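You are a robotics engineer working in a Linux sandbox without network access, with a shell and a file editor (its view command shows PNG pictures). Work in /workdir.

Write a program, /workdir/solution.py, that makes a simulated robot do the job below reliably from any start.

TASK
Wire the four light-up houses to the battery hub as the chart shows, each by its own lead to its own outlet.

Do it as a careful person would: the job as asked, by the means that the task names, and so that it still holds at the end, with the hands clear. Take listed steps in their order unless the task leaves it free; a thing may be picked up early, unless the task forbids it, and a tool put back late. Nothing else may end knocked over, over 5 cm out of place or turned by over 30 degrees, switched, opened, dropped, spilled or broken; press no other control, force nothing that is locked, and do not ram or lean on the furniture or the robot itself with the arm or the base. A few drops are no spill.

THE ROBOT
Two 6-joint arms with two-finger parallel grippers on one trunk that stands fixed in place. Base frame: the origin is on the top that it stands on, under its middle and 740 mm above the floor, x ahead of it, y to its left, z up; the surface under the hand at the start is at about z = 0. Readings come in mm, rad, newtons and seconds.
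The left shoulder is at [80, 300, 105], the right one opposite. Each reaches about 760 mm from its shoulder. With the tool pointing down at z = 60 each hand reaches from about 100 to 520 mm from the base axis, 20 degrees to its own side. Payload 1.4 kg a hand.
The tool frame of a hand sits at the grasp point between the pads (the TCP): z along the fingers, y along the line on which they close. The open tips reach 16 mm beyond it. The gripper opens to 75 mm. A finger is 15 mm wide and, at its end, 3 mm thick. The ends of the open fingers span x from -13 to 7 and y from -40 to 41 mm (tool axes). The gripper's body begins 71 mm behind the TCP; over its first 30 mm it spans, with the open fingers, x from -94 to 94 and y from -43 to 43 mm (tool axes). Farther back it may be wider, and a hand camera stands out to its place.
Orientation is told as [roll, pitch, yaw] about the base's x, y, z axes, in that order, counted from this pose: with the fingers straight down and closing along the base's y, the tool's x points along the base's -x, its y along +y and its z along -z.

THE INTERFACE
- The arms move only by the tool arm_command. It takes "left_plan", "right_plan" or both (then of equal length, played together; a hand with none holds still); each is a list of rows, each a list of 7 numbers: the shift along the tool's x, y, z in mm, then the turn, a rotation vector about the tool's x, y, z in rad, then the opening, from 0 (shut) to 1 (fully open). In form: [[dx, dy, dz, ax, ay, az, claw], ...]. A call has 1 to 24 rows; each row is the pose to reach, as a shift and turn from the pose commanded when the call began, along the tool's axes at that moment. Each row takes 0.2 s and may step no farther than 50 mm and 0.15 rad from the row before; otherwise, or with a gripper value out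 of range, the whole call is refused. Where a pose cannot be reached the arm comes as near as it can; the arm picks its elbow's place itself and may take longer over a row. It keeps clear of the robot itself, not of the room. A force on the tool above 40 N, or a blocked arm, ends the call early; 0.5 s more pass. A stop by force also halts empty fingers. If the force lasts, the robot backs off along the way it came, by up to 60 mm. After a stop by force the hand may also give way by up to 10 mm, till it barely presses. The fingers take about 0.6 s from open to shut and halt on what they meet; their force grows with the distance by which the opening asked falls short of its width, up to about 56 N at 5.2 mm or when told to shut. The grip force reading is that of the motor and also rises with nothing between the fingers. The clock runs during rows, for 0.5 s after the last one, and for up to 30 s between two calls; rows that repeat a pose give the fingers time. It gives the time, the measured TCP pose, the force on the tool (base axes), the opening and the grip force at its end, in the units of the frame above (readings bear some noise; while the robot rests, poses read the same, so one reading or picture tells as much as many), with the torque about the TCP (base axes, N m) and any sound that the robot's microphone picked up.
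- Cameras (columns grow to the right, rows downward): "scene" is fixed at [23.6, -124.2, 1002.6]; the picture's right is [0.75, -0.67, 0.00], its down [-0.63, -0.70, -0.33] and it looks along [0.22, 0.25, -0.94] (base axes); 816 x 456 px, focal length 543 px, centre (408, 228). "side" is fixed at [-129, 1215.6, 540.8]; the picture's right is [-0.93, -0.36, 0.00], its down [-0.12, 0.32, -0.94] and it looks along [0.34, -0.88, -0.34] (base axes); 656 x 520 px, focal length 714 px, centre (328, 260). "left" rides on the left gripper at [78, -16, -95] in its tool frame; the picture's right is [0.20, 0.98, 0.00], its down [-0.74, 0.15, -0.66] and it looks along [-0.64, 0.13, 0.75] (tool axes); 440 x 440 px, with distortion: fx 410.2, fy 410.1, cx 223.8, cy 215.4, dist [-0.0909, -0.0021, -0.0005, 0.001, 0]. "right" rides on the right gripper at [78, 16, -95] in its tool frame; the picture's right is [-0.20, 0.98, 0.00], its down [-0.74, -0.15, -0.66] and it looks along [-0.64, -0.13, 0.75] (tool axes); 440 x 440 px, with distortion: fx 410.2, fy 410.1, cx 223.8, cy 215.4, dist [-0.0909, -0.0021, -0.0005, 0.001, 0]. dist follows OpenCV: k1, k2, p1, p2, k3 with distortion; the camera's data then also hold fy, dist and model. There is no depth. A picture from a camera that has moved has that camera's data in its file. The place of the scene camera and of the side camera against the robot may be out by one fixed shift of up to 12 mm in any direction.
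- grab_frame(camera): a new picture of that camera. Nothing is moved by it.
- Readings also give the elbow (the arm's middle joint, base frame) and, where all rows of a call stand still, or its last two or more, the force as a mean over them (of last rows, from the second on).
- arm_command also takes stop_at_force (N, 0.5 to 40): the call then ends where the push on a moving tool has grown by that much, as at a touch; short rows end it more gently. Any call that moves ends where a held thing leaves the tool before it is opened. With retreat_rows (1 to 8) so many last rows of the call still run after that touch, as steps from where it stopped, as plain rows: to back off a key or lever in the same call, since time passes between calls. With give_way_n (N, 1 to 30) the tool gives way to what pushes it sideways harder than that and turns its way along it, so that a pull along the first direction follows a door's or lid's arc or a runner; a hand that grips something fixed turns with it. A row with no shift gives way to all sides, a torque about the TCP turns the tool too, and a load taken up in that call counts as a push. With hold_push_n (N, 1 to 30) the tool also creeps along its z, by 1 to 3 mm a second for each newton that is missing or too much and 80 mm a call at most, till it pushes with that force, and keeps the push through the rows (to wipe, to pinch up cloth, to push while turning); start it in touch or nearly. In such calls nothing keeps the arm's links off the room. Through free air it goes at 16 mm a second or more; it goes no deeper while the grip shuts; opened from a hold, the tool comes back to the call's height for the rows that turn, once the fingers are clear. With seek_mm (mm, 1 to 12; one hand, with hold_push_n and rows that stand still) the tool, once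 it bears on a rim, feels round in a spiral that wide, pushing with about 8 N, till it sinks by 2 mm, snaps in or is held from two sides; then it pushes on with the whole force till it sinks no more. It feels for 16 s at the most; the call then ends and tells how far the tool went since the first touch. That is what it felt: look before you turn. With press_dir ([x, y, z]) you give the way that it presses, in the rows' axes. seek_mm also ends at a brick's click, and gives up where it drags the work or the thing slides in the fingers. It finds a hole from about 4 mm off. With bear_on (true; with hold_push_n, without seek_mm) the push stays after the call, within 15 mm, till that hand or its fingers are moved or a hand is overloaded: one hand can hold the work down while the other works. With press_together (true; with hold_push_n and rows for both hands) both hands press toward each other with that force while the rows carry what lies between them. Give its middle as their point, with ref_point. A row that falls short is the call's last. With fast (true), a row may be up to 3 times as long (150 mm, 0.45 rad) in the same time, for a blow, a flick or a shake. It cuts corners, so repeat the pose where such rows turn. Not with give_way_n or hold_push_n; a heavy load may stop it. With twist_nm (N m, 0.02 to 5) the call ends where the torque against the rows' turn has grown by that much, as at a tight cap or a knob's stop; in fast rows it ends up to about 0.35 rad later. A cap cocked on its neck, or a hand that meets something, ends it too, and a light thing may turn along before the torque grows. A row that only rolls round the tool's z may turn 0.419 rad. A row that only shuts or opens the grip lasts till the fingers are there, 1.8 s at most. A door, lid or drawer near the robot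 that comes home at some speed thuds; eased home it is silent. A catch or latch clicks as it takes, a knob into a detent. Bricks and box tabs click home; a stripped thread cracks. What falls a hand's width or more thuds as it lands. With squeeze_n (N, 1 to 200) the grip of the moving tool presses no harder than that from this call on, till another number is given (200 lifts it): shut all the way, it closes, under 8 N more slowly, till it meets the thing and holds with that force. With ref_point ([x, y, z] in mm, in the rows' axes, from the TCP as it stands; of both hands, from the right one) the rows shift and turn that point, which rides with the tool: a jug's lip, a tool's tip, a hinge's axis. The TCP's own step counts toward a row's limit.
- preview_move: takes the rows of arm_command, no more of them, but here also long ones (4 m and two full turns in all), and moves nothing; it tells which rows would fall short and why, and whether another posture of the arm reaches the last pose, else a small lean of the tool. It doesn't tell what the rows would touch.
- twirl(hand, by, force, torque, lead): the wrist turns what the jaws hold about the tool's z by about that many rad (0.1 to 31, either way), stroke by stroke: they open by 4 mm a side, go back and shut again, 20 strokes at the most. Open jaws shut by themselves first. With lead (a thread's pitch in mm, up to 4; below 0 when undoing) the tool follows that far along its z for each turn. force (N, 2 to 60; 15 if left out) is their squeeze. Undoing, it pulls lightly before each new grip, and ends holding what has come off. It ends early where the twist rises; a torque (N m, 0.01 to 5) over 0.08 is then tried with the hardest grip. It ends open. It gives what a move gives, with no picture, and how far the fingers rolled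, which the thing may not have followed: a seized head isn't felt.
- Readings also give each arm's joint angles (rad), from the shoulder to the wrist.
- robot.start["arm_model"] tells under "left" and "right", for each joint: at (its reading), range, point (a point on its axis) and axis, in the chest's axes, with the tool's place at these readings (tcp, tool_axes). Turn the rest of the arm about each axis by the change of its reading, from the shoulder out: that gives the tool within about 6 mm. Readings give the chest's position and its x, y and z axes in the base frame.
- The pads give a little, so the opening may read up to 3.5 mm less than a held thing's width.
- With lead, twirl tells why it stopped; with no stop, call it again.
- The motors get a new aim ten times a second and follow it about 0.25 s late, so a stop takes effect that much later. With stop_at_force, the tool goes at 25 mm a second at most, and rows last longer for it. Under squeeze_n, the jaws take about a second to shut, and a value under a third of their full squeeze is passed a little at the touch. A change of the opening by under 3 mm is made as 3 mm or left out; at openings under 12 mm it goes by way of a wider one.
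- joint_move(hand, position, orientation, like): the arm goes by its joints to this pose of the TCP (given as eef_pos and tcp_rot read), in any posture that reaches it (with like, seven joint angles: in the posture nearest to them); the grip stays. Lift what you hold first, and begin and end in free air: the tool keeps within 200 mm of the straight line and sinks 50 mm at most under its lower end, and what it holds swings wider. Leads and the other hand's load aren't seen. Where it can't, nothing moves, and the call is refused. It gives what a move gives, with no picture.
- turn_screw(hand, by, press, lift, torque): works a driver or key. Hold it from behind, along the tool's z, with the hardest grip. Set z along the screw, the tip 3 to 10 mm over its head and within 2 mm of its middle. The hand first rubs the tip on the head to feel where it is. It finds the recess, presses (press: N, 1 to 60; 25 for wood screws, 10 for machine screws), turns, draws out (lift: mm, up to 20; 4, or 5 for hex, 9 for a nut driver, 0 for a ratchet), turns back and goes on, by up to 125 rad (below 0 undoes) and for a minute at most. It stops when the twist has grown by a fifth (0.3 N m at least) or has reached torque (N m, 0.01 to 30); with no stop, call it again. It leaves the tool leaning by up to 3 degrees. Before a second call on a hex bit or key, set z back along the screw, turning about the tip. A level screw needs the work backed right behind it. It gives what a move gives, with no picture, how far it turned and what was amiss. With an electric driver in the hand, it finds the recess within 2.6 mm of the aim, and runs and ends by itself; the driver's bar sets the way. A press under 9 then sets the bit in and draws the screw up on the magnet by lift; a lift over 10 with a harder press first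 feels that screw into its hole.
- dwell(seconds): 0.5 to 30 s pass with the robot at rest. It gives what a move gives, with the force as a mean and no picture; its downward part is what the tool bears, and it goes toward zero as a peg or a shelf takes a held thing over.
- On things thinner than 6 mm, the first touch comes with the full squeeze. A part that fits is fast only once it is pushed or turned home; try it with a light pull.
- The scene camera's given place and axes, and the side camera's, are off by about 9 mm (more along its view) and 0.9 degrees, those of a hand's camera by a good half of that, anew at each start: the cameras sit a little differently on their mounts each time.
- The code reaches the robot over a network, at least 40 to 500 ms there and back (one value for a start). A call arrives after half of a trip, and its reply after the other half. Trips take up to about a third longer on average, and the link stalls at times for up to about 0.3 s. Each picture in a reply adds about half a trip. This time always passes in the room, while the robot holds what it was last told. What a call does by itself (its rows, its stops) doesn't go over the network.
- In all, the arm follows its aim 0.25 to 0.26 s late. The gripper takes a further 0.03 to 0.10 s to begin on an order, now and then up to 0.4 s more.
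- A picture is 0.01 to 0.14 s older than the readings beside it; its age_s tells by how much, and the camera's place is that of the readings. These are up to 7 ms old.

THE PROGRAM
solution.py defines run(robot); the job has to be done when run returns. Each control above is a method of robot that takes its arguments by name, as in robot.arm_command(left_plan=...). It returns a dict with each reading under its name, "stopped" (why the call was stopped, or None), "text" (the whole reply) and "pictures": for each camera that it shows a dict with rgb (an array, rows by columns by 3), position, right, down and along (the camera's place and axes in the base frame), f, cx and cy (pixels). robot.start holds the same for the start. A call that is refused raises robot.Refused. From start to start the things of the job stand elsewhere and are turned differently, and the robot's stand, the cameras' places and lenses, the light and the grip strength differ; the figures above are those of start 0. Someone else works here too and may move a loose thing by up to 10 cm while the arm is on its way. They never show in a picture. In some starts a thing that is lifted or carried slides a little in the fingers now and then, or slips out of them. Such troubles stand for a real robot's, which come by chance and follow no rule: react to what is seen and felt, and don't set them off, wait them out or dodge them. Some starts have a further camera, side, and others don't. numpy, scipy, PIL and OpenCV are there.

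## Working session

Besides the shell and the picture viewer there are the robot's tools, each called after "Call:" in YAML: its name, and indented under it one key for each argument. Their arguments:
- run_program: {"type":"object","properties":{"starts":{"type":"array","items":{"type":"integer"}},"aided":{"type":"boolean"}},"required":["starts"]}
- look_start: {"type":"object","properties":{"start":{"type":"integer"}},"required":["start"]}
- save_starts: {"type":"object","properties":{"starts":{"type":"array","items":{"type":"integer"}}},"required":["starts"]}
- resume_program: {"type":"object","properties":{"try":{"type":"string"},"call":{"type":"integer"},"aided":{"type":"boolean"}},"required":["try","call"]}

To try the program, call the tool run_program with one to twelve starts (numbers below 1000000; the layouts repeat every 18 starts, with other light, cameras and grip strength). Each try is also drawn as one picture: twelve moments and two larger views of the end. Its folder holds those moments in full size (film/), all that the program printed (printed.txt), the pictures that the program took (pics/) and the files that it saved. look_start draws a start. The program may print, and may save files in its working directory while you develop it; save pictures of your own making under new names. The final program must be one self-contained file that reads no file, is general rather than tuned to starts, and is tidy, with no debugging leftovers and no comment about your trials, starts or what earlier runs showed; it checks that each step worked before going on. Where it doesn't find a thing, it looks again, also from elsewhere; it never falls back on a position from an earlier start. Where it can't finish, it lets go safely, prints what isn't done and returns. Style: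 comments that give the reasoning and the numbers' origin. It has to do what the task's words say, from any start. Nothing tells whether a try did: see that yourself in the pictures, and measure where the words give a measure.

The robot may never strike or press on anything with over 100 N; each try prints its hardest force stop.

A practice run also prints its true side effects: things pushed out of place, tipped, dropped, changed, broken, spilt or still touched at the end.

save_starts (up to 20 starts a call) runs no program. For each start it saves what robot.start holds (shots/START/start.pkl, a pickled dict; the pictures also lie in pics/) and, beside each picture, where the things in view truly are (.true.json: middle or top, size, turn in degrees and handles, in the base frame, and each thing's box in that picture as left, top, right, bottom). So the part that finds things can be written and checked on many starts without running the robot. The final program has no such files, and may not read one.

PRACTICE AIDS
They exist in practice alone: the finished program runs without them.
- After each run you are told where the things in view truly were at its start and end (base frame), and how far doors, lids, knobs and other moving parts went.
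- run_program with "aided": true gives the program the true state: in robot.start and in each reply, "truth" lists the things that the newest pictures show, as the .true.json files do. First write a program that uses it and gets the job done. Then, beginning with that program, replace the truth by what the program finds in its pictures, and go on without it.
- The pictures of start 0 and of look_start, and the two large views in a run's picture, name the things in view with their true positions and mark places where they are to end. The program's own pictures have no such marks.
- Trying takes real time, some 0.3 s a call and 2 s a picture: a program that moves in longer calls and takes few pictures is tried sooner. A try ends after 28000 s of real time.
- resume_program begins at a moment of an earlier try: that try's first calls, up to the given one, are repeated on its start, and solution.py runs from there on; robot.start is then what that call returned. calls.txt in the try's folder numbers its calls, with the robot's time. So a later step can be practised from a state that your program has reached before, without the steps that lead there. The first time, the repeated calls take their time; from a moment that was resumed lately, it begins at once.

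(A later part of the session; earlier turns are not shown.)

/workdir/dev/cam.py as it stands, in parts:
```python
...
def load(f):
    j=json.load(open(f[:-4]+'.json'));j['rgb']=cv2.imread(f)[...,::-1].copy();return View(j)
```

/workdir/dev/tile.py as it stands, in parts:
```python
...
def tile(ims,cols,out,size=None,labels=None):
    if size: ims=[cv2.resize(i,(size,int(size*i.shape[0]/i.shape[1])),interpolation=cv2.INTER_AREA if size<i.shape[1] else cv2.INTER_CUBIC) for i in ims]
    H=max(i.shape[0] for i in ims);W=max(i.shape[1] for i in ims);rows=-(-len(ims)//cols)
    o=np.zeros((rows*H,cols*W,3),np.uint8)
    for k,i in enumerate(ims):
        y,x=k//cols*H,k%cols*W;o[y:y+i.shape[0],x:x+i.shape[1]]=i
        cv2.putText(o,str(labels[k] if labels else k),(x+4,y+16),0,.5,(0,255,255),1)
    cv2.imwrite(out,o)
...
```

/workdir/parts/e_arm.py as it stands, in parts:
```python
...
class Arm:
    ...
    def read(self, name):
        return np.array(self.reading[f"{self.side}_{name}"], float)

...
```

```bash
cd /workdir && ls && ls parts dev runs && wc -l parts/*.py dev/*.py
```

```text
dev
parts
pics
runs
shots
solution.py
start0
dev:
ba.py
base.py
build.py
cal2.py
cal_f.py
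cal_plug.py
cam.py
fit.py
lefts.png
lib.py
plot.py
rect.py
scenes0.png
scenes1.png
scenes2.png
t.png
t2.png
tile.py
x_collect.py

parts:
a_head.py
b_view.py
c_shapes.py
e_arm.py

runs:
002_start0
003_start0
004_start0
004_start2
005_start0
006_start0
007_start1
   65 parts/a_head.py
  277 parts/b_view.py
  128 parts/c_shapes.py
  147 parts/e_arm.py
   17 dev/ba.py
   58 dev/base.py
    4 dev/build.py
   13 dev/cal2.py
   20 dev/cal_f.py
   31 dev/cal_plug.py
   17 dev/cam.py
   46 dev/fit.py
   45 dev/lib.py
   15 dev/plot.py
   11 dev/rect.py
   11 dev/tile.py
   33 dev/x_collect.py
  938 total
```

```bash
cd /workdir && cat parts/a_head.py parts/b_view.py
```

```text
"""Wires the four light-up houses to the battery hub as the chart shows.

Lengths are in mm, angles in rad, forces in N; places are in the base frame
unless a comment says otherwise.
"""
import itertools

import cv2
import numpy as np
from scipy.ndimage import gaussian_filter1d
from scipy.spatial.transform import Rotation

# ---------------------------------------------------------------- geometry

X, Y, Z = np.eye(3)
TOOL_DOWN = np.diag([-1.0, 1.0, -1.0])      # tool axes at roll = pitch = yaw = 0


def rot(vector):
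    return cv2.Rodrigues(np.asarray(vector, float))[0]


def rotvec(matrix):
    return Rotation.from_matrix(matrix).as_rotvec()


def norm(vector):
    return float(np.linalg.norm(vector))


def wrap(angle):
    return (angle + np.pi) % (2 * np.pi) - np.pi


class Pose:
    """A place p and axes R (columns); a @ b chains two poses."""

    def __init__(self, p=(0, 0, 0), R=None):
        self.p = np.array(p, float)
        self.R = np.eye(3) if R is None else np.array(R, float)

    def __matmul__(self, other):
        return Pose(self.p + self.R @ other.p, self.R @ other.R)

    def inv(self):
        return Pose(-self.R.T @ self.p, self.R.T)

    def at(self, points):
        return np.asarray(points, float) @ self.R.T + self.p

    def moved(self, shift):
        return Pose(self.p + shift, self.R)

    def toward(self, other, part):
        return Pose(self.p + part * (other.p - self.p),
                    rot(part * rotvec(other.R @ self.R.T)) @ self.R)

    @property
    def heading(self):
        return float(np.arctan2(self.R[1, 0], self.R[0, 0]))


def level(p, heading):
    return Pose(p, rot(Z * heading))


# ---------------------------------------------------------------- pictures

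def sample(image, uv):
    """The image's values at the pixel places uv (any shape, last axis 2)."""
    uv = np.asarray(uv, np.float32)
    grid = uv.reshape(-1, uv.shape[-2] if uv.ndim > 1 else 1, 2)
    out = cv2.remap(image, grid[..., 0], grid[..., 1], cv2.INTER_LINEAR,
                    borderMode=cv2.BORDER_CONSTANT, borderValue=0)
    return out.reshape(uv.shape[:-1] + image.shape[2:])


def ramp(value, low, high):
    return np.clip((value - low) / (high - low), 0, 1)


def camera_pose(picture):
    u, _, v = np.linalg.svd(np.array([picture[k] for k in ("right", "down", "along")], float))
    return Pose(picture["position"], (u @ v).T)


class View:
    """One picture with its camera; colours are told against the green table,
    which takes out each camera's brightness and colour cast."""

    def __init__(self, picture, pose=None):
        self.pose = pose or camera_pose(picture)
        self.f = np.array([picture["f"], picture.get("fy", picture["f"])], float)
        self.c = np.array([picture["cx"], picture["cy"]], float) - 0.5
        self.dist = np.array(picture.get("dist", np.zeros(5)), float)
        self.rgb = np.asarray(picture["rgb"], np.float32)[..., :3]
        self.free = np.zeros(self.rgb.shape[:2], np.float32)    # 0 where hidden
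        self.free[2:-2, 2:-2] = 1
        log = np.log(cv2.GaussianBlur(self.rgb, (0, 0), 0.8) + 4)
        red, blue, light = log[..., 0] - log[..., 1], log[..., 2] - log[..., 1], log[..., 1]
        # The table is the commonest mid-bright colour that lacks red.
        table = (red > -0.3) & (red < -0.045) & (abs(blue + 0.04) < 0.13) & (light > 4.1)
        if table.sum() > 500:
            tone = [np.median(v[table]) for v in (red, blue, light)]
        else:
            tone = [-0.1, -0.04, 4.8]
        self.red, self.blue, self.light = red - tone[0], blue - tone[1], light - tone[2]
        self.rgb = self.rgb * np.float32(125 / np.exp(tone[2]))
        self.maps = {}

    def project(self, points):
        local = (np.asarray(points, float) - self.pose.p) @ self.pose.R
        depth = np.maximum(local[..., 2], 1)
        x, y = local[..., 0] / depth, local[..., 1] / depth
        k1, k2, p1, p2, k3 = self.dist
        r = np.minimum(x * x + y * y, 1.5)
        gain = 1 + r * (k1 + r * (k2 + r * k3))
        return np.stack([x * gain + 2 * p1 * x * y + p2 * (r + 2 * x * x),
                         y * gain + 2 * p2 * x * y + p1 * (r + 2 * y * y)], -1) * self.f + self.c

    def ray(self, uv):
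        lens = np.array([[self.f[0], 0, self.c[0]], [0, self.f[1], self.c[1]], [0, 0, 1]])
        flat = cv2.undistortPoints(np.asarray(uv, float).reshape(-1, 1, 2), lens, self.dist)[:, 0]
        return (np.c_[flat, np.ones(len(flat))] @ self.pose.R.T).reshape(np.shape(uv)[:-1] + (3,))

    def on_level(self, uv, z):
        """Where the rays through uv meet the height z."""
        ray = self.ray(uv)
        return self.pose.p + ray * (z - self.pose.p[2]) / np.minimum(ray[..., 2:], -0.02)

    def scale(self, point):
        """Pixels per mm at a point."""
        return self.f[0] / max((point - self.pose.p) @ self.pose.R[:, 2], 1)

    def sees(self, points):
        return sample(self.free, self.project(points)) > 0.9

    def hide(self, parts, margin):
        """Marks as hidden what lies behind these convex parts."""
        for part in parts:
            hull = cv2.convexHull(np.clip(self.project(part), -3000, 3000).round().astype(np.int32))
            cv2.fillConvexPoly(self.free, hull, 0)
            if margin:
                cv2.polylines(self.free, [hull], True, 0, 2 * margin)

    def likeness(self, colour):
        """0 to 1 for each pixel. In logs against the table, (red, blue) is about
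        (1.2, -0.1) for red, (0.35, -1.3) for yellow, (-0.4, 0.6) for blue and
        (0.15, 0) for white, in light and in shade."""
        if colour not in self.maps:
            red, blue, light = self.red, self.blue, self.light
            if colour == "red":
                like = ramp(red, 0.4, 0.8) * ramp(blue, -0.9, -0.6)
            elif colour == "yellow":
                like = ramp(blue, -0.4, -0.8) * ramp(red, 0.9, 0.7)
            elif colour == "blue":
                like = ramp(blue, 0.18, 0.4) * ramp(red, 0.05, -0.1)
            elif colour == "green":
                like = ramp(red, -0.15, -0.35) * ramp(blue, 0.1, -0.05)
            elif colour == "black":
                like = ramp(light, -0.45, -0.75) * ramp(np.hypot(red - 0.15, blue), 0.4, 0.25)
            else:
                like = (ramp(red + 0.12 * np.clip(light, 0, 1), 0.04, 0.11) * ramp(red, 0.42, 0.3)
                        * ramp(abs(blue), 0.28, 0.17) * ramp(light, -0.6, -0.35))
            self.maps[colour] = like.astype(np.float32)
        return self.maps[colour]


# ---------------------------------------------------------------- fitting a shape to edges
# A shape gives, for a view and a pose, groups of (points in its own frame,
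# their normals in the picture, a scorer). A scorer rates each step of the
# profiles that run along the normals, half a pixel apart.

def slope(profile, order=1):
    return gaussian_filter1d(profile, 1.4, axis=1, order=order, mode="nearest") * 2 ** order


def contrast(view, uv):
    return np.linalg.norm(slope(sample(view.rgb, uv)), axis=2) / 1.7


def darker(view, uv):
    change = slope(sample(view.rgb, uv))
    return np.linalg.norm(change, axis=2) / 1.7 * (change @ [1, 0.5, 0.5] < 0)


def thin_line(view, uv):
    return np.maximum(-slope(sample(view.rgb, uv).mean(axis=2), 2), 0)


def leaving(colour):
    """Scores edges at which this colour ends."""
    def scorer(view, uv):
        like = sample(view.likeness(colour), uv)
        drop = -gaussian_filter1d(like, 3.0, axis=1, order=1, mode="nearest") * 7.5
        return contrast(view, uv) * ramp(drop, 0.05, 0.6)
    return scorer


class Lines:
    """Printed or moulded edges: segments (from, to, a direction to the dark side)."""

    def __init__(self, segments, scorer=darker, gap=1.5):
        rows = []
        for a, b, dark in segments:
            a, b = np.array(a, float), np.array(b, float)
            count = max(1, round(norm(b - a) / gap))
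            rows += [(a + (b - a) * (k + 0.5) / count, (b - a) / norm(b - a), dark) for k in range(count)]
        self.points, self.along, self.dark = (np.array(v, float) for v in zip(*rows))
        self.scorer = scorer

    def __call__(self, view, pose):
        uv, ahead, aside = (view.project(pose.at(self.points + 0.2 * v)) for v in (0, self.along, self.dark))
        normal = (ahead - uv)[:, ::-1] * [1, -1]
        normal /= np.linalg.norm(normal, axis=1, keepdims=True) + 1e-9
        normal *= np.sign(((aside - uv) * normal).sum(axis=1, keepdims=True))
        return self.points, normal, self.scorer


def loop(corners, facing):
    """The segments of a closed outline, light inside if it runs anticlockwise
    as seen from the side that it faces."""
    corners = np.asarray(corners, float)
    return [(a, b, np.cross(b - a, facing) / norm(b - a)) for a, b in zip(corners, np.roll(corners, -1, axis=0))]


def silhouette(view, pose, part, gap=2.5, behind=()):
    """Points and normals along the outline of a convex part, without those
    that fall on the parts named in behind."""
    def hull(vertices):
        uv = view.project(pose.at(vertices)).astype(np.float32)
        order = cv2.convexHull(uv, returnPoints=False)[:, 0]
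        order = np.r_[order, order[0]]
        return uv[order].astype(float), vertices[order]

    def normals(uv):
        normal = np.diff(uv, axis=0)[:, ::-1] * [1, -1]
        return normal / (np.linalg.norm(normal, axis=1, keepdims=True) + 1e-9)

    uv, vertices = hull(part)
    length = np.r_[0, np.cumsum(np.linalg.norm(np.diff(uv, axis=0), axis=1) + 1e-9)]
    steps = np.arange(length[-1] * 1e-4, length[-1], max(gap, length[-1] / 400))
    side = np.searchsorted(length, steps) - 1
    share = ((steps - length[side]) / np.diff(length)[side])[:, None]
    points = vertices[side] + share * (vertices[side + 1] - vertices[side])
    places = uv[side] + share * (uv[side + 1] - uv[side])
    keep = np.ones(len(steps), bool)
    for other in behind:
        rim = hull(other)[0]
        out = normals(rim)
        keep &= (places @ out.T - (rim[:-1] * out).sum(axis=1)).max(axis=1) > 1.5
    return points[keep], normals(uv)[side][keep]


def find_edges(view, groups, pose, reach):
    """For each visible point of a shape: the best edge within reach pixels."""
    steps = np.arange(-reach - 3, reach + 3.1, 0.5)
    found = []
    for number, (points, normal, scorer) in enumerate(groups):
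        uv = view.project(pose.at(points))
        seen = sample(view.free, uv) > 0.9 if len(uv) else np.zeros(0, bool)
        if not seen.any():
            continue
        points, normal, uv = points[seen], normal[seen], uv[seen]
        path = uv[:, None] + steps[:, None] * normal[:, None]
        beside = 0.6 * normal[:, None, ::-1] * [1, -1]
        score = (scorer(view, path + beside) + scorer(view, path - beside)) / 2
        peak = (score >= np.roll(score, 1, 1)) & (score >= np.roll(score, -1, 1)) & (abs(steps) <= reach)
        rating = np.sqrt(score) * peak * sample(view.free, path) * np.exp(-0.5 * (steps / reach) ** 2)
        rows, best = np.arange(len(uv)), rating.argmax(axis=1).clip(1, len(steps) - 2)
        a, b, c = (score[rows, best + k] for k in (-1, 0, 1))
        offset = steps[best] + 0.5 * np.clip((a - c) / (2 * (a - 2 * b + c) - 1e-9), -1, 1)
        # Grain makes slopes of up to 2 grey levels a pixel.
        trust = ramp(b, 1.5, 5) * (rating[rows, best] > 0)
        found.append((points, normal, uv + offset[:, None] * normal, trust, np.full(len(uv), number)))
    return [np.concatenate(v) for v in zip(*found)] if found else None


class Fit:
    """A fitted pose. count: visible points; support: the share of them that lie
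    on an edge; shares: the same for each group; spread: the pose's covariance."""

    def __init__(self, pose, count=0, support=0.0, shares=None, spread=None):
        self.pose, self.count, self.support = pose, count, support
        self.shares, self.spread = shares or {}, spread


def fit_shape(view, shape, guess, doubt, reaches=(6, 4, 3, 2, 2), axes=None, begin=None):
    """Robust least squares on the edges. doubt holds the guess's standard
    errors (3 shifts, 3 turns) along axes, by default the base's."""
    frame = np.kron(np.eye(2), np.eye(3) if axes is None else axes)
    prior = frame @ np.diag(1 / np.square(doubt)) @ frame.T
    pose = begin or guess
    for reach in reaches:
        found = find_edges(view, shape(view, pose), pose, reach)
        if found is None:
            return Fit(guess)
        points, normal, target, trust, group = found
        for _ in range(4):
            world = pose.at(points)
            uv = view.project(world)
            miss = ((uv - target) * normal).sum(axis=1)
            gain = np.stack([((view.project(world + 0.1 * e) - uv) * normal).sum(axis=1) / 0.1
                             for e in (X, Y, Z)], axis=1)
            gain = np.c_[gain, np.cross(world - pose.p, gain)]
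            # Neighbouring points err alike, so each counts as if 0.7 px off.
            weight = trust / (1 + (miss / (0.3 * reach)) ** 2) / 0.7 ** 2
            info = gain.T @ (gain * weight[:, None]) + prior
            astray = np.r_[pose.p - guess.p, rotvec(pose.R @ guess.R.T)]
            step = -np.linalg.solve(info, gain.T @ (weight * miss) + prior @ astray)
            pose = Pose(pose.p + step[:3], rot(step[3:]) @ pose.R)
    good = trust * (abs(miss) < 1.0)
    shares = {int(g): float(good[group == g].mean()) for g in np.unique(group)}
    return Fit(pose, len(good), float(good.mean()), shares, np.linalg.inv(info))


def slide(view, shape, pose, radius, step=2):
    """Slides a shape's light-to-dark edges over the picture by up to radius
    pixels. Gives the best score and the shift in pixels."""
    if "slopes" not in view.maps:
        grey = cv2.GaussianBlur(np.log(view.rgb @ np.float32([0.6, 0.3, 0.1]) + 25), (0, 0), 1.3)
        dx, dy = cv2.Sobel(grey, -1, 1, 0) / 8, cv2.Sobel(grey, -1, 0, 1) / 8
        size = np.hypot(dx, dy) + 1e-6
        layers = []
        for angle in np.arange(12) * np.pi / 6:
            agree = ramp(-(dx * np.cos(angle) + dy * np.sin(angle)) / size, 0.6, 0.9)
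            layer = (ramp(size, 0.008, 0.04) * agree * view.free).astype(np.float32)
            layers.append(np.pad(cv2.GaussianBlur(cv2.dilate(layer, np.ones((3, 3))), (0, 0), 1.0), 1))
        view.maps["slopes"] = np.array(layers)
    layers = view.maps["slopes"]
    groups = [g for g in shape(view, pose) if g[2] is not thin_line]
    points, normal = (np.concatenate([g[k] for g in groups]) for k in (0, 1))
    every = max(1, len(points) // 150)
    uv = view.project(pose.at(points[::every])).round().astype(int) + 1
    layer = np.round(np.arctan2(normal[::every, 1], normal[::every, 0]) * 6 / np.pi).astype(int) % 12
    shifts = np.arange(-radius, radius + 1, step)
    cols = np.clip(uv[:, 0, None] + shifts, 0, layers.shape[2] - 1)
    rows = np.clip(uv[:, 1, None] + shifts, 0, layers.shape[1] - 1)
    score = layers[layer[:, None, None], rows[:, :, None], cols[:, None, :]].mean(axis=0)
    row, col = np.unravel_index(score.argmax(), score.shape)
    return float(score[row, col]), np.array([shifts[col], shifts[row]], float)
```

```bash
cd /workdir && cat parts/c_shapes.py parts/e_arm.py
```

```text
# ---------------------------------------------------------------- the things' shapes
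# All sizes were measured in hand-camera pictures, scaled by the plug's 15 mm.

def box(low, high):
    return np.array(list(itertools.product(*zip(low, high))), float)


def circle(centre, radius, count=16):
    """Round the x axis, anticlockwise as seen from -x."""
    angle = np.arange(count) * 2 * np.pi / count
    return np.c_[np.zeros(count), -np.cos(angle), np.sin(angle)] * radius + centre


def rounded_box(half, radius):
    ways = np.array([w for w in itertools.product(range(4), repeat=3) if max(w) == 3], float)
    ways /= np.linalg.norm(ways, axis=1, keepdims=True)
    return np.vstack([signs * (np.array(half) - radius + radius * ways) for signs in box([-1] * 3, [1] * 3)])


# A plug's frame lies in the middle of its body, x along the pin.
PLUG_HALF, PLUG_FRONT, PIN_TIP = 7.5, 14.0, 23.0
PLUG_BODY = rounded_box((PLUG_FRONT, PLUG_HALF, PLUG_HALF), 2.5)
PLUG_PIN = np.vstack([circle(X * PLUG_FRONT, 2.5), circle(X * (PIN_TIP - 1), 2.5), circle(X * PIN_TIP, 1.9)])
PLUG_BOOT = np.vstack([circle(-X * PLUG_FRONT, 3.7), circle(-X * 23, 2.8)])
BODY, BOOT, PIN = range(3)


def plug_shape(colour):
    def shape(view, pose):
        boot, normal = silhouette(view, pose, PLUG_BOOT, 2, [PLUG_BODY])
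        flank = boot[:, 0] > -22.5      # the cord goes on from the boot's end
        return [(*silhouette(view, pose, PLUG_BODY, 2.5, [PLUG_BOOT, PLUG_PIN]), leaving(colour)),
                (boot[flank], normal[flank], leaving(colour)),
                (*silhouette(view, pose, PLUG_PIN, 1.5, [PLUG_BODY]), contrast)]
    return shape


def finger_parts(width):
    """Both fingers in the tool's frame, each as a tip and a root: flat on the
    camera's side, wedge-shaped ahead and outside."""
    tip = [(7, 0, 15), (7, 2.5, 16), (1.5, 0, 15), (1.5, 2.5, 16), (-4, 0, 9), (-4, 3.5, 9),
           (7, 0, -8), (7, 8, -8), (-17, 0, -8), (-17, 5, -8)]
    root = [(7, 0, -8), (7, 8, -8), (-17, 0, -8), (-17, 5, -8), (7, 23, -49), (7, 23, -58),
            (7, 3, -58), (-42, 1, -42), (-42, 8, -42), (-42, 8, -58)]
    return [(np.array(part, float) + Y * width / 2) * [1, side, 1] for part in (tip, root) for side in (-1, 1)]


def finger_shape(width):
    parts = finger_parts(width)

    def shape(view, pose):
        groups = []
        for part in parts[:2]:
            points, normal = silhouette(view, pose, part, 2)
            groups.append((points[points[:, 2] > -4], -normal[points[:, 2] > -4], darker))
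        return groups
    return shape


# The digits printed on the hub and the chart, 100 high: x, y of their outlines.
DIGITS = {
    1: [[36, 0, 36, 15, 13, 15, 13, 100, -5, 100, -30, 84, -30, 68, -6, 83, -6, 15, -31, 15, -31, 0]],
    2: [[35, 0, 35, 16, -12, 16, -4, 26, 23, 50, 31, 63, 33, 71, 32, 82, 29, 89, 21, 96, 9, 101, -10, 101,
         -21, 96, -29, 89, -35, 73, -14, 72, -10, 82, 0, 86, 10, 82, 13, 71, 7, 60, -19, 36, -31, 22,
         -35, 14, -35, 0]],
    3: [[29, 9, 35, 23, 34, 34, 27, 46, 11, 51, 23, 56, 30, 64, 33, 75, 30, 86, 24, 94, 13, 100, -6, 101,
         -18, 98, -30, 89, -35, 74, -15, 73, -12, 81, -5, 85, 3, 85, 9, 82, 12, 74, 11, 67, 5, 60, -11, 59,
         -11, 43, 1, 42, 10, 39, 14, 33, 14, 25, 9, 17, 0, 15, -12, 18, -17, 29, -37, 27, -35, 19, -29, 8,
         -15, 0, 5, -1, 23, 4]],
    4: [[26, 20, 40, 20, 40, 35, 26, 35, 26, 100, 4, 100, -38, 35, -38, 20, 7, 20, 7, 0, 26, 0],
        [7, 35, -22, 35, 8, 82]],
}


def digit_outlines(digit, foot, up):
    """A digit that stands on foot and reads from -x; up is as long as it is high."""
    outlines = [np.reshape(outline, (-1, 2)) / 100 for outline in DIGITS[digit]]
    return [foot - np.outer(o[:, 0], Y * norm(up)) + np.outer(o[:, 1], up) for o in outlines]


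def digit_edges(digit, foot, up):
    return [s for o in digit_outlines(digit, foot, up) for s in loop(o, np.cross(-Y, up) / norm(up))]


# The frames of the hub and the houses lie on the table under the middle of the
# face with the sockets; x points into that face.
SOCKET_Z = 30.0
OUTLET_GAP, HUB_HALF, HUB_TOP = 40.0, 84.0, 48.0
PLINTH_HALF, PLINTH_TOP, PLINTH_DEPTH = 41.0, 48.0, 82.0
FRONT_X, FRONT_HALF, EAVES_Z = 49.0, 34.0, 108.0


def outlet(number):
    return np.array([0, (2.5 - number) * OUTLET_GAP, SOCKET_Z])


def make_hub(z0=1.4, h0=13.6, x1=3.8, h1=29.0, top=HUB_TOP, ring=3.65, sz=SOCKET_Z, dy0=0, dy1=0):
    ys = [Y * outlet(n)[1] for n in range(5)]
    return [
        Lines([s for n in DIGITS for s in digit_edges(n, ys[n] + Z * z0 + Y * dy0, Z * h0)]),
        Lines([s for n in DIGITS for s in digit_edges(n, ys[n] + [x1, dy1, top], X * h1)], gap=3),
        Lines([s for n in DIGITS for s in loop(circle(ys[n] + Z * sz, ring, 24), -X)], thin_line)]


HUB_LINES = make_hub()


def hub_shape(view, pose):
    return [lines(view, pose) for lines in HUB_LINES]


def make_house(half=PLINTH_HALF, top=PLINTH_TOP, sz=SOCKET_Z, hole=3.3, fx=FRONT_X, fh=FRONT_HALF, dh=7.8, dz=80.5, wh=7.4, w0=99, w1=113.5):
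    plinth = box((0, -half, 0), (PLINTH_DEPTH, half, top))
    socket = Lines(loop(circle(Z * sz, hole, 24)[::-1], -X))
    front = Lines([((fx, -fh, top), (fx, fh, top), Z)], gap=2.5)
    trim = Lines(loop([(fx, -dh, top), (fx, dh, top), (fx, dh, dz), (fx, -dh, dz)], -X)[1:]
                 + loop([(fx, wh, w0), (fx, -wh, w0), (fx, -wh, w1), (fx, wh, w1)], -X), gap=2.5)

    def shape(view, pose):
        points, normal = silhouette(view, pose, plinth, 4)
        near = points[:, 0] < 30     # farther back, neighbours and the chart lie behind it
        return [socket(view, pose), (points[near], normal[near], darker), front(view, pose), trim(view, pose)]
    return shape


house_shape = make_house()


# ---------------------------------------------------------------- the arms

class Trouble(Exception):
    """A step did not work; it may be tried again."""


class Kinematics:
    """The six real joints of an arm (the model's third is a dummy)."""
    USED = [0, 1, 3, 4, 5, 6]

    def __init__(self, start, side):
        model = start["arm_model"][side]
        chest = Pose(start["chest position"], Rotation.from_matrix(np.array(start["chest axes"]).T).as_matrix())
        self.home, self.range = (np.array(model[k])[self.USED] for k in ("at", "range"))
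        self.points = chest.at(np.array(model["point"])[self.USED])
        self.axes = np.array(model["axis"])[self.USED] @ chest.R.T
        self.axes /= np.linalg.norm(self.axes, axis=1, keepdims=True)
        self.tool = chest @ Pose(model["tcp"], Rotation.from_matrix(np.array(model["tool_axes"]).T).as_matrix())
        self.base = self.points[0] * [1, 1, 0]

    def forward(self, q):
        """The tool's pose and its Jacobian."""
        link, points, axes = Pose(), [], []
        for point, axis, angle in zip(self.points, self.axes, q - self.home):
            points.append(link.at(point))
            axes.append(link.R @ axis)
            turn = rot(axis * angle)
            link = link @ Pose(point - turn @ point, turn)
        tool = link @ self.tool
        return tool, np.vstack([np.cross(axes, tool.p - np.array(points)).T, np.array(axes).T])

    def solve(self, goal, q=None):
        """Joint angles for a pose, and how far (rad) they keep from the joints'
        ends and from a stretched elbow; below 0 if it is out of reach."""
        if q is None:
            q = self.home.copy()
            out = goal.p - self.base
            bearing = np.arctan2(out[1], out[0])
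            q[0] += (bearing - np.arctan2(*(self.tool.p - self.base)[1::-1])) * self.axes[0, 2]
            q[5] += wrap(np.arctan2(-goal.R[0, 1], goal.R[1, 1]) - bearing) * self.axes[5, 2]
        for _ in range(25):
            tool, jacobian = self.forward(q)
            miss = np.r_[(goal.p - tool.p) / 200, rotvec(goal.R @ tool.R.T)]
            if abs(miss).max() < 5e-5:
                # The elbow is straight at 2.9 rad.
                return q, min((q - self.range[:, 0]).min(), (self.range[:, 1] - q).min(), 2.6 - q[2])
            jacobian[:3] /= 200
            step = np.linalg.solve(jacobian.T @ jacobian + 2e-4 * np.eye(6), jacobian.T @ miss)
            q = q + step * min(1, 0.4 / abs(step).max())
        return q, -1.0


class Arm:
    """Moves one arm. Its joints are springs with dry friction: each stops short
    of its aim by a lag that depends on the way it turns. The aim is led by that
    lag, and the lag is learnt from the readings as the arm goes."""
    # Measured by turning each joint to and fro, and by pressing on a plinth.
    LAG = np.array([[-8, -24, -20, -16, -14, -15], [8, 18, 14, 16, 14, 15]]) / 1000
    STIFFNESS = np.array([80, 80, 80, 10, 10, 10]) * 1000.0     # N mm / rad

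    def __init__(self, robot, side):
        self.robot, self.side, self.reading = robot, side, robot.start
        self.kin = Kinematics(robot.start, side)
        self.lag = self.LAG.copy()
        self.aim = self.tool()          # the pose last commanded
        self.opening = 75.0
        self.mount = self.tool().inv() @ camera_pose(robot.start["pictures"][side])
        self.eye_error = np.zeros(3)    # how the camera is off its stated place, in tool axes

    def read(self, name):
        return np.array(self.reading[f"{self.side}_{name}"], float)

    def tool(self):
        return Pose(self.read("eef_pos"), Rotation.from_euler("xyz", self.read("tcp_rot")).as_matrix() @ TOOL_DOWN)

    def joints(self, pose=None):
        return self.kin.solve(pose or self.tool(), self.read("joint angles")[self.kin.USED])[0]

    def play(self, aims, opening=None, **options):
        """Sends these aims as rows, with more between where a step is too long."""
        self.opening = self.opening if opening is None else opening
        rows, last = [], self.aim
        for aim in aims:
            count = int(max(norm(aim.p - last.p) / 48, norm(rotvec(aim.R @ last.R.T)) / 0.14)) + 1
            rows += [last.toward(aim, (k + 1) / count) for k in range(count)]
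            last = aim
        for first in range(0, len(rows), 24):
            part = rows[first:first + 24]
            steps = [self.aim.inv() @ aim for aim in part]
            plan = [[float(v) for v in (*s.p, *rotvec(s.R), self.opening / 75)] for s in steps]
            self.reading = self.robot.arm_command(**{f"{self.side}_plan": plan}, **options)
            self.aim = part[-1]
            short = [k for k in self.reading if k.startswith(f"{self.side} hand")]
            if self.reading["stopped"] or short:
                self.aim = self.tool()
                raise Trouble(f"the {self.side} arm was held up: {self.reading['stopped'] or self.reading[short[0]]}")

    def lead(self, turn):
        """How far ahead to aim each joint for this turn; a joint that is to stay
        is aimed at the middle of its slack, where it does not creep."""
        way = np.where(abs(turn) > 0.0008, np.sign(turn), 0)
        return self.lag.mean(axis=0) + 0.9 * way * (self.lag[1] - self.lag[0]) / 2

    def route(self, goal, speed, straight):
        """Joint angles row by row from here to the goal, easing in and out."""
        tool, q = self.tool(), self.joints()
        end, room = self.kin.solve(goal, q if straight else None)
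        if room < 0.02:
            raise Trouble(f"out of the {self.side} arm's reach")
        # A radian counts as the 250 mm from the wrist to the fingertips.
        length = max(norm(goal.p - tool.p), 250 * abs(end - q).max())
        count = int(np.ceil(max(1.5 * length / (0.2 * speed), 0.55 * length ** 0.5)))
        route = [q]
        for k in range(1, count + 1):
            share = (1 - np.cos(np.pi * k / count)) / 2
            if straight:
                step, room = self.kin.solve(tool.toward(goal, share), route[-1])
                if room < 0:
                    raise Trouble(f"the way is out of the {self.side} arm's reach")
            route.append(step if straight else q + share * (end - q))
        return np.array(route)

    def move(self, goal, speed=200, straight=True, opening=None, learn=True):
        route = self.route(goal, speed, straight)
        turns = [route[min(k + 2, len(route) - 1)] - route[max(k - 3, 0)] for k in range(1, len(route))]
        if norm(route[-1] - route[0]) < 0.15:
            turns = [route[-1] - route[0]] * len(turns)
        low, high = self.kin.range.T
        aims = [np.clip(q + self.lead(turn), low + 0.01, high - 0.01) for q, turn in zip(route[1:], turns)]
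        self.play([self.kin.forward(q)[0] for q in aims + aims[-1:]], opening)
        if learn:
            lags = (aims[-1] - self.joints() - 0.1 * self.lag.mean(axis=0)) / 0.9
            for joint in np.flatnonzero(abs(turns[-1]) > 0.0008):
                way = int(turns[-1][joint] > 0)
                usual = self.LAG[way, joint]
                self.lag[way, joint] += 0.6 * (np.clip(lags[joint], usual - 0.02, usual + 0.02) - self.lag[way, joint])

    def look(self):
        """A picture from this hand; view.tool is the tool's pose at that moment."""
        picture = self.robot.grab_frame(camera=self.side)["pictures"][self.side]
        stated = camera_pose(picture)
        tool = stated @ self.mount.inv()
        view = View(picture, stated.moved(tool.R @ self.eye_error))
        view.tool, view.width = tool, float(self.read("grip_width"))
        return view
```

```bash
cd /workdir && cat dev/lib.py dev/x_collect.py dev/cal2.py dev/build.py dev/tile.py
```

```text
import glob,json,pickle,sys,os,time
for f in sorted(glob.glob('/workdir/parts/*.py')): exec(compile(open(f).read(),f,'exec'))
sys.path.insert(0,'/workdir/dev')
from tile import tile
np.set_printoptions(suppress=True,precision=2,linewidth=170)
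def loadpic(f):
    j=json.load(open(f[:-4]+'.json'));j['rgb']=cv2.imread(f)[...,::-1].copy();return j
def tool_of(r,side): return Pose(r[side+'_eef_pos'],Rotation.from_euler('xyz',r[side+'_tcp_rot']).as_matrix()@TOOL_DOWN)
def draw(view,items,z=2,crop=None,mask=True):
    im=np.clip(view.rgb,0,255).astype(np.uint8)[...,::-1].copy()
    if mask: im[(view.free<.5)&(cv2.dilate(view.free,np.ones((3,3)))>.5)]=(255,128,0)
    pts=[]
    for shape,pose in items:
        f=find_edges(view,shape(view,pose),pose,2)
        if f is None: continue
        P,n,t,tr,g=f;uv=view.project(pose.at(P));pts+=list(zip(uv,(tr>.5)&(abs(((uv-t)*n).sum(1))<1)))
    lo=np.zeros(2,int)
    if crop and pts:
        U=np.array([p[0] for p in pts]);lo=np.maximum(U.min(0)-crop,0).astype(int);hi=(U.max(0)+crop).astype(int);im=im[lo[1]:hi[1],lo[0]:hi[0]]
    im=cv2.resize(im,None,fx=z,fy=z,interpolation=cv2.INTER_CUBIC)
    for q,o in pts: cv2.circle(im,tuple(((q-lo+.5)*z).astype(int).tolist()),1,(0,255,0) if o else (255,0,255),-1)
    return im
def joint_cal(items,make,params,free,iters=4,reach=2.5):
    """items: [view,pose,extra]; refine poses and the shape's parameters together"""
    for it in range(iters):
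        H=np.zeros((len(free),len(free)));b=np.zeros(len(free));sup=[]
        for item in items:
            v,pose,ex=item;sh=make(ex,**params);fit=fit_shape(v,sh,pose,[50,50,50,.1,.1,.1],(reach,2));item[1]=pose=fit.pose;sup.append(fit.support)
            P,n,t,tr,g=find_edges(v,sh(v,pose),pose,reach);W=pose.at(P);uv=v.project(W);m=((uv-t)*n).sum(1)
            G=np.stack([((v.project(W+.1*e)-uv)*n).sum(1)/.1 for e in (X,Y,Z)],1);G=np.c_[G,np.cross(W-pose.p,G)]
            D=[]
            for k in free:
                g2=make(ex,**dict(params,**{k:params[k]+.1}))(v,pose);d=np.zeros(len(P))
                for gi,(P2,n2,_) in enumerate(g2):
                    s=g==gi
                    if not s.any() or not len(P2): continue
                    u2=v.project(pose.at(P2));j=(np.linalg.norm(uv[s][:,None]-u2,axis=2)+20*(1-n[s]@n2.T)).argmin(1)
                    d[s]=np.clip(((u2[j]-uv[s])*(n[s]+n2[j])/2).sum(1)/.1,-8,8)
                D.append(d)
            D=np.array(D).T;w=tr/(1+(m/.6)**2);A=G.T@(G*w[:,None])+np.diag([1e-4]*3+[50]*3);B=G.T@(D*w[:,None]);Ai=np.linalg.inv(A)
            H+=D.T@(D*w[:,None])-B.T@Ai@B;b+=D.T@(w*m)-B.T@Ai@(G.T@(w*m))
        st=-np.linalg.solve(H+np.eye(len(free))*.5,b)
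        for k,s in zip(free,st): params[k]=round(float(params[k]+np.clip(s,-1,1)),2)
        print(params,'support',np.round(np.mean(sup),3),np.round(np.min(sup),2))
    return params
import pickle
def hand_pose(p,heading,tilt): return Pose(p,rot(Z*heading)@rot(-Y*tilt)@TOOL_DOWN)
def run(robot):
    np.set_printoptions(suppress=True,precision=1,linewidth=170)
    pics=[];A={s:Arm(robot,s) for s in ('left','right')}
    def pic(a,tag):
        r=robot.grab_frame(camera=a.side);pics.append(dict(r['pictures'][a.side],tag=tag,side=a.side,mount=(a.mount.p,a.mount.R),width=float(a.read('grip_width')),truth=r.get('truth'),read=a.reading))
    for s,sg in (('right',-1),('left',1)):
        a=A[s]
        a.move(hand_pose([370,sg*293,150],0,.1))
        a.move(hand_pose([200,sg*200,110],-sg*1.3,0),straight=False)
        for w in (75,45,28,15):
            a.play([a.aim]*4,w);pic(a,'finger')
        a.move(hand_pose([230,sg*230,170],-sg*.3,.1),straight=False,opening=75)
        if s=='right':
            for y in (-250,-130,0):
                a.move(hand_pose([340,y,140],0,.15),straight=False);pic(a,'row')
            a.move(hand_pose([230,-380,170],-.4,.1),straight=False)
    a=A['left']
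    for y in (520,390,260,130,0):
        a.move(hand_pose([340,y,140],0,.15),straight=False);pic(a,'row')
    a.move(hand_pose([250,100,200],0,.7),straight=False);pic(a,'chart')
    a.play([a.aim]*4,0);pic(a,'chart')
    rs=np.random.RandomState(1)
    for k in range(6):
        g=hand_pose([360+rs.randn()*15,150+rs.randn()*15,70+rs.randn()*5],rs.randn()*.1,.2)
        a.move(g,straight=k>0,opening=75)
        for j in range(4):
            print(k,j,a.tool().p-g.p,(a.joints()-a.joints(g))*1e3)
            if j<3: a.move(g,30)
        if k%2==0: pic(a,'near')
    print(a.lag*1e3)
    pickle.dump(pics,open('pics.pkl','wb'))
exec(open('/workdir/dev/lib.py').read())
st=pickle.load(open('shots/0/start.pkl','rb'));mount=tool_of(st,'left').inv()@camera_pose(st['pictures']['left'])
def hand(f,w,delta=np.zeros(3)):
    v=View(loadpic(f));v.tool=v.pose@mount.inv();v.pose=v.pose.moved(-v.tool.R@delta);return v
ims=[]
for f,w in (('031',75),('022',38),('017',75),('019',38),('033',75)):
    v=hand(f'runs/003_start0/pics/{f}_left.png',w);sh=finger_shape(w)
    s,d=slide(v,sh,v.tool,24,1);tip=v.tool.at([5,0,10]);p=v.tool.moved(v.pose.R[:,:2]@d/v.scale(tip))
    fit=fit_shape(v,sh,v.tool,[5,5,5,.003,.003,.003],begin=p)
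    print(f,s,d,fit.support,v.tool.R.T@(fit.pose.at([5,0,10])-tip))
    v.hide([fit.pose.at(P) for P in finger_parts(w)],3)
    fr=v.free.copy();v.free[:]=1;im=draw(v,[(sh,fit.pose)],z=2,mask=False);im[cv2.resize(((fr<.5)&(cv2.dilate(fr,np.ones((3,3)))>.5)).astype(np.uint8),None,fx=2,fy=2)>0]=(255,128,0);ims.append(im[240:])
tile(ims[:2],2,'dev/t.png')
import glob,sys
s=''.join(open(f).read() for f in sorted(glob.glob('/workdir/parts/*.py')))
for f in sys.argv[1:]: s+='\n\n'+open(f).read()
open('/workdir/solution.py','w').write(s.rstrip()+'\n')
import sys,cv2,numpy as np,glob
def tile(ims,cols,out,size=None,labels=None):
    if size: ims=[cv2.resize(i,(size,int(size*i.shape[0]/i.shape[1])),interpolation=cv2.INTER_AREA if size<i.shape[1] else cv2.INTER_CUBIC) for i in ims]
    H=max(i.shape[0] for i in ims);W=max(i.shape[1] for i in ims);rows=-(-len(ims)//cols)
    o=np.zeros((rows*H,cols*W,3),np.uint8)
    for k,i in enumerate(ims):
        y,x=k//cols*H,k%cols*W;o[y:y+i.shape[0],x:x+i.shape[1]]=i
        cv2.putText(o,str(labels[k] if labels else k),(x+4,y+16),0,.5,(0,255,255),1)
    cv2.imwrite(out,o)
if __name__=='__main__':
    fs=sys.argv[3:];tile([cv2.imread(f) for f in fs],int(sys.argv[1]),'/workdir/dev/t.png',int(sys.argv[2]),[f.split('/')[-1][:-4] for f in fs])
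```

View /workdir/start0/pics/000_scene.png

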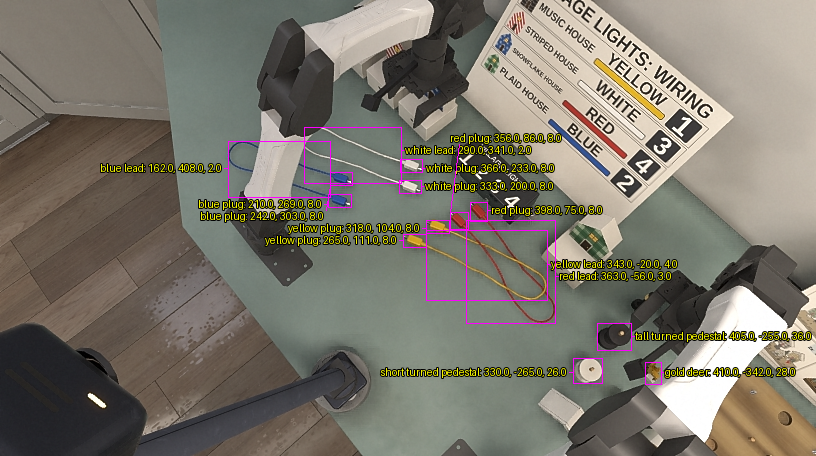

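```bash
cd /workdir && cat shots/1/pics/*scene.true.json | head -80; ls runs/007_start1 runs/007_start1/pics; python3 - <<'E'
exec(open('/workdir/dev/lib.py').read())
P=pickle.load(open('runs/007_start1/pics.pkl','rb'))
tile([p['rgb'][...,::-1].copy() for p in P],6,'dev/t.png',300,[f"{i} {p['tag']} {p['side']}" for i,p in enumerate(P)])
E
```

```text
{"time_s": 0.0, "things": [{"name": "yellow lead", "centre": [330.0, -153.0, 3.0], "corners": [[276.0, -60.0, 8.0], [232.0, -70.0, 8.0], [388.0, -235.0, 5.0], [415.0, -208.0, 3.0]], "top_z": 8.0, "box": [450, 249, 556, 278]}, {"name": "yellow plug", "centre": [220.0, -53.0, 8.0], "size": [15.0, 15.0, 46.0], "yaw": -140.0, "tilt": 90, "foot_top_z": [0.0, 15.0], "box": [429, 272, 450, 280]}, {"name": "yellow plug", "centre": [265.0, -42.0, 8.0], "size": [15.0, 15.0, 46.0], "yaw": -96.0, "tilt": 90, "foot_top_z": [0.0, 15.0], "box": [437, 253, 459, 261]}, {"name": "white lead", "centre": [382.0, 233.0, 2.0], "corners": [[380.0, 331.0, 2.0], [329.0, 130.0, 8.0], [373.0, 115.0, 8.0], [418.0, 322.0, 2.0]], "top_z": 8.0, "box": [352, 118, 422, 189]}, {"name": "white plug", "centre": [316.0, 113.0, 8.0], "size": [15.0, 15.0, 46.0], "yaw": -127.0, "tilt": 90, "foot_top_z": [0.0, 15.0], "box": [402, 189, 411, 208]}, {"name": "white plug", "centre": [360.0, 99.0, 8.0], "size": [15.0, 15.0, 46.0], "yaw": -140.0, "tilt": 90, "foot_top_z": [0.0, 15.0], "box": [419, 178, 428, 197]}, {"name": "red lead", "centre": [363.0, -141.0, 4.0], "corners": [[358.0, -15.0, 8.0], [338.0, -237.0, 3.0], [372.0, -243.0, 2.0], [392.0, -35.0, 8.0]], "top_z": 8.0, "box": [464, 212, 553, 288]}, {"name": "red plug", "centre": [357.0, 6.0, 8.0], "size": [15.0, 15.0, 46.0], "yaw": -167.0, "tilt": 90, "foot_top_z": [0.0, 15.0], "box": [447, 206, 465, 220]}, {"name":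 "red plug", "centre": [396.0, -14.0, 8.0], "size": [15.0, 15.0, 46.0], "yaw": -171.0, "tilt": 90, "foot_top_z": [0.0, 15.0], "box": [465, 198, 481, 213]}, {"name": "blue lead", "centre": [212.0, 220.0, 2.0], "corners": [[223.0, 321.0, 2.0], [159.0, 106.0, 8.0], [205.0, 109.0, 8.0], [260.0, 309.0, 2.0]], "top_z": 8.0, "box": [310, 167, 377, 252]}, {"name": "blue plug", "centre": [153.0, 85.0, 8.0], "size": [15.0, 15.0, 46.0], "yaw": -108.0, "tilt": 90, "foot_top_z": [0.0, 15.0], "box": [363, 252, 377, 269]}, {"name": "blue plug", "centre": [200.0, 89.0, 8.0], "size": [15.0, 15.0, 46.0], "yaw": -111.0, "tilt": 90, "foot_top_z": [0.0, 15.0], "box": [375, 235, 389, 252]}, {"name": "tall turned pedestal", "centre": [405.0, -355.0, 36.0], "size": [38.0, 38.0, 71.0], "yaw": 0.0, "tilt": 0, "foot_top_z": [0.0, 71.0], "box": [597, 283, 624, 303]}, {"name": "lamp post", "centre": [490.0, -348.0, 41.0], "size": [18.0, 18.0, 82.0], "yaw": 0.0, "tilt": 0, "foot_top_z": [0.0, 82.0]}, {"name": "short turned pedestal", "centre": [330.0, -365.0, 26.0], "size": [38.0, 38.0, 51.0], "yaw": 0.0, "tilt": 0, "foot_top_z": [0.0, 51.0]}, {"name": "gold deer", "centre": [410.0, -442.0, 28.0], "size": [41.0, 14.0, 56.0], "yaw": -95.0, "tilt": 0, "foot_top_z": [0.0, 56.0]}]}runs/007_start1:
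calls.txt
film
film.png
pics
pics.pkl
printed.txt
solution.py

runs/007_start1/pics:
000_left.json
000_left.png
000_right.json
000_right.png
000_scene.json
000_scene.png
000_side.json
000_side.png
005_right.json
005_right.png
007_right.json
007_right.png
010_right.json
010_right.png
012_right.json
012_right.png
016_right.json
016_right.png
018_right.json
018_right.png
021_right.json
021_right.png
028_left.json
028_left.png
030_left.json
030_left.png
032_left.json
032_left.png
035_left.json
035_left.png
039_left.json
039_left.png
041_left.json
041_left.png
044_left.json
044_left.png
046_left.json
046_left.png
049_left.json
049_left.png
051_left.json
051_left.png
054_left.json
054_left.png
060_left.json
060_left.png
071_left.json
071_left.png
082_left.json
082_left.png
```

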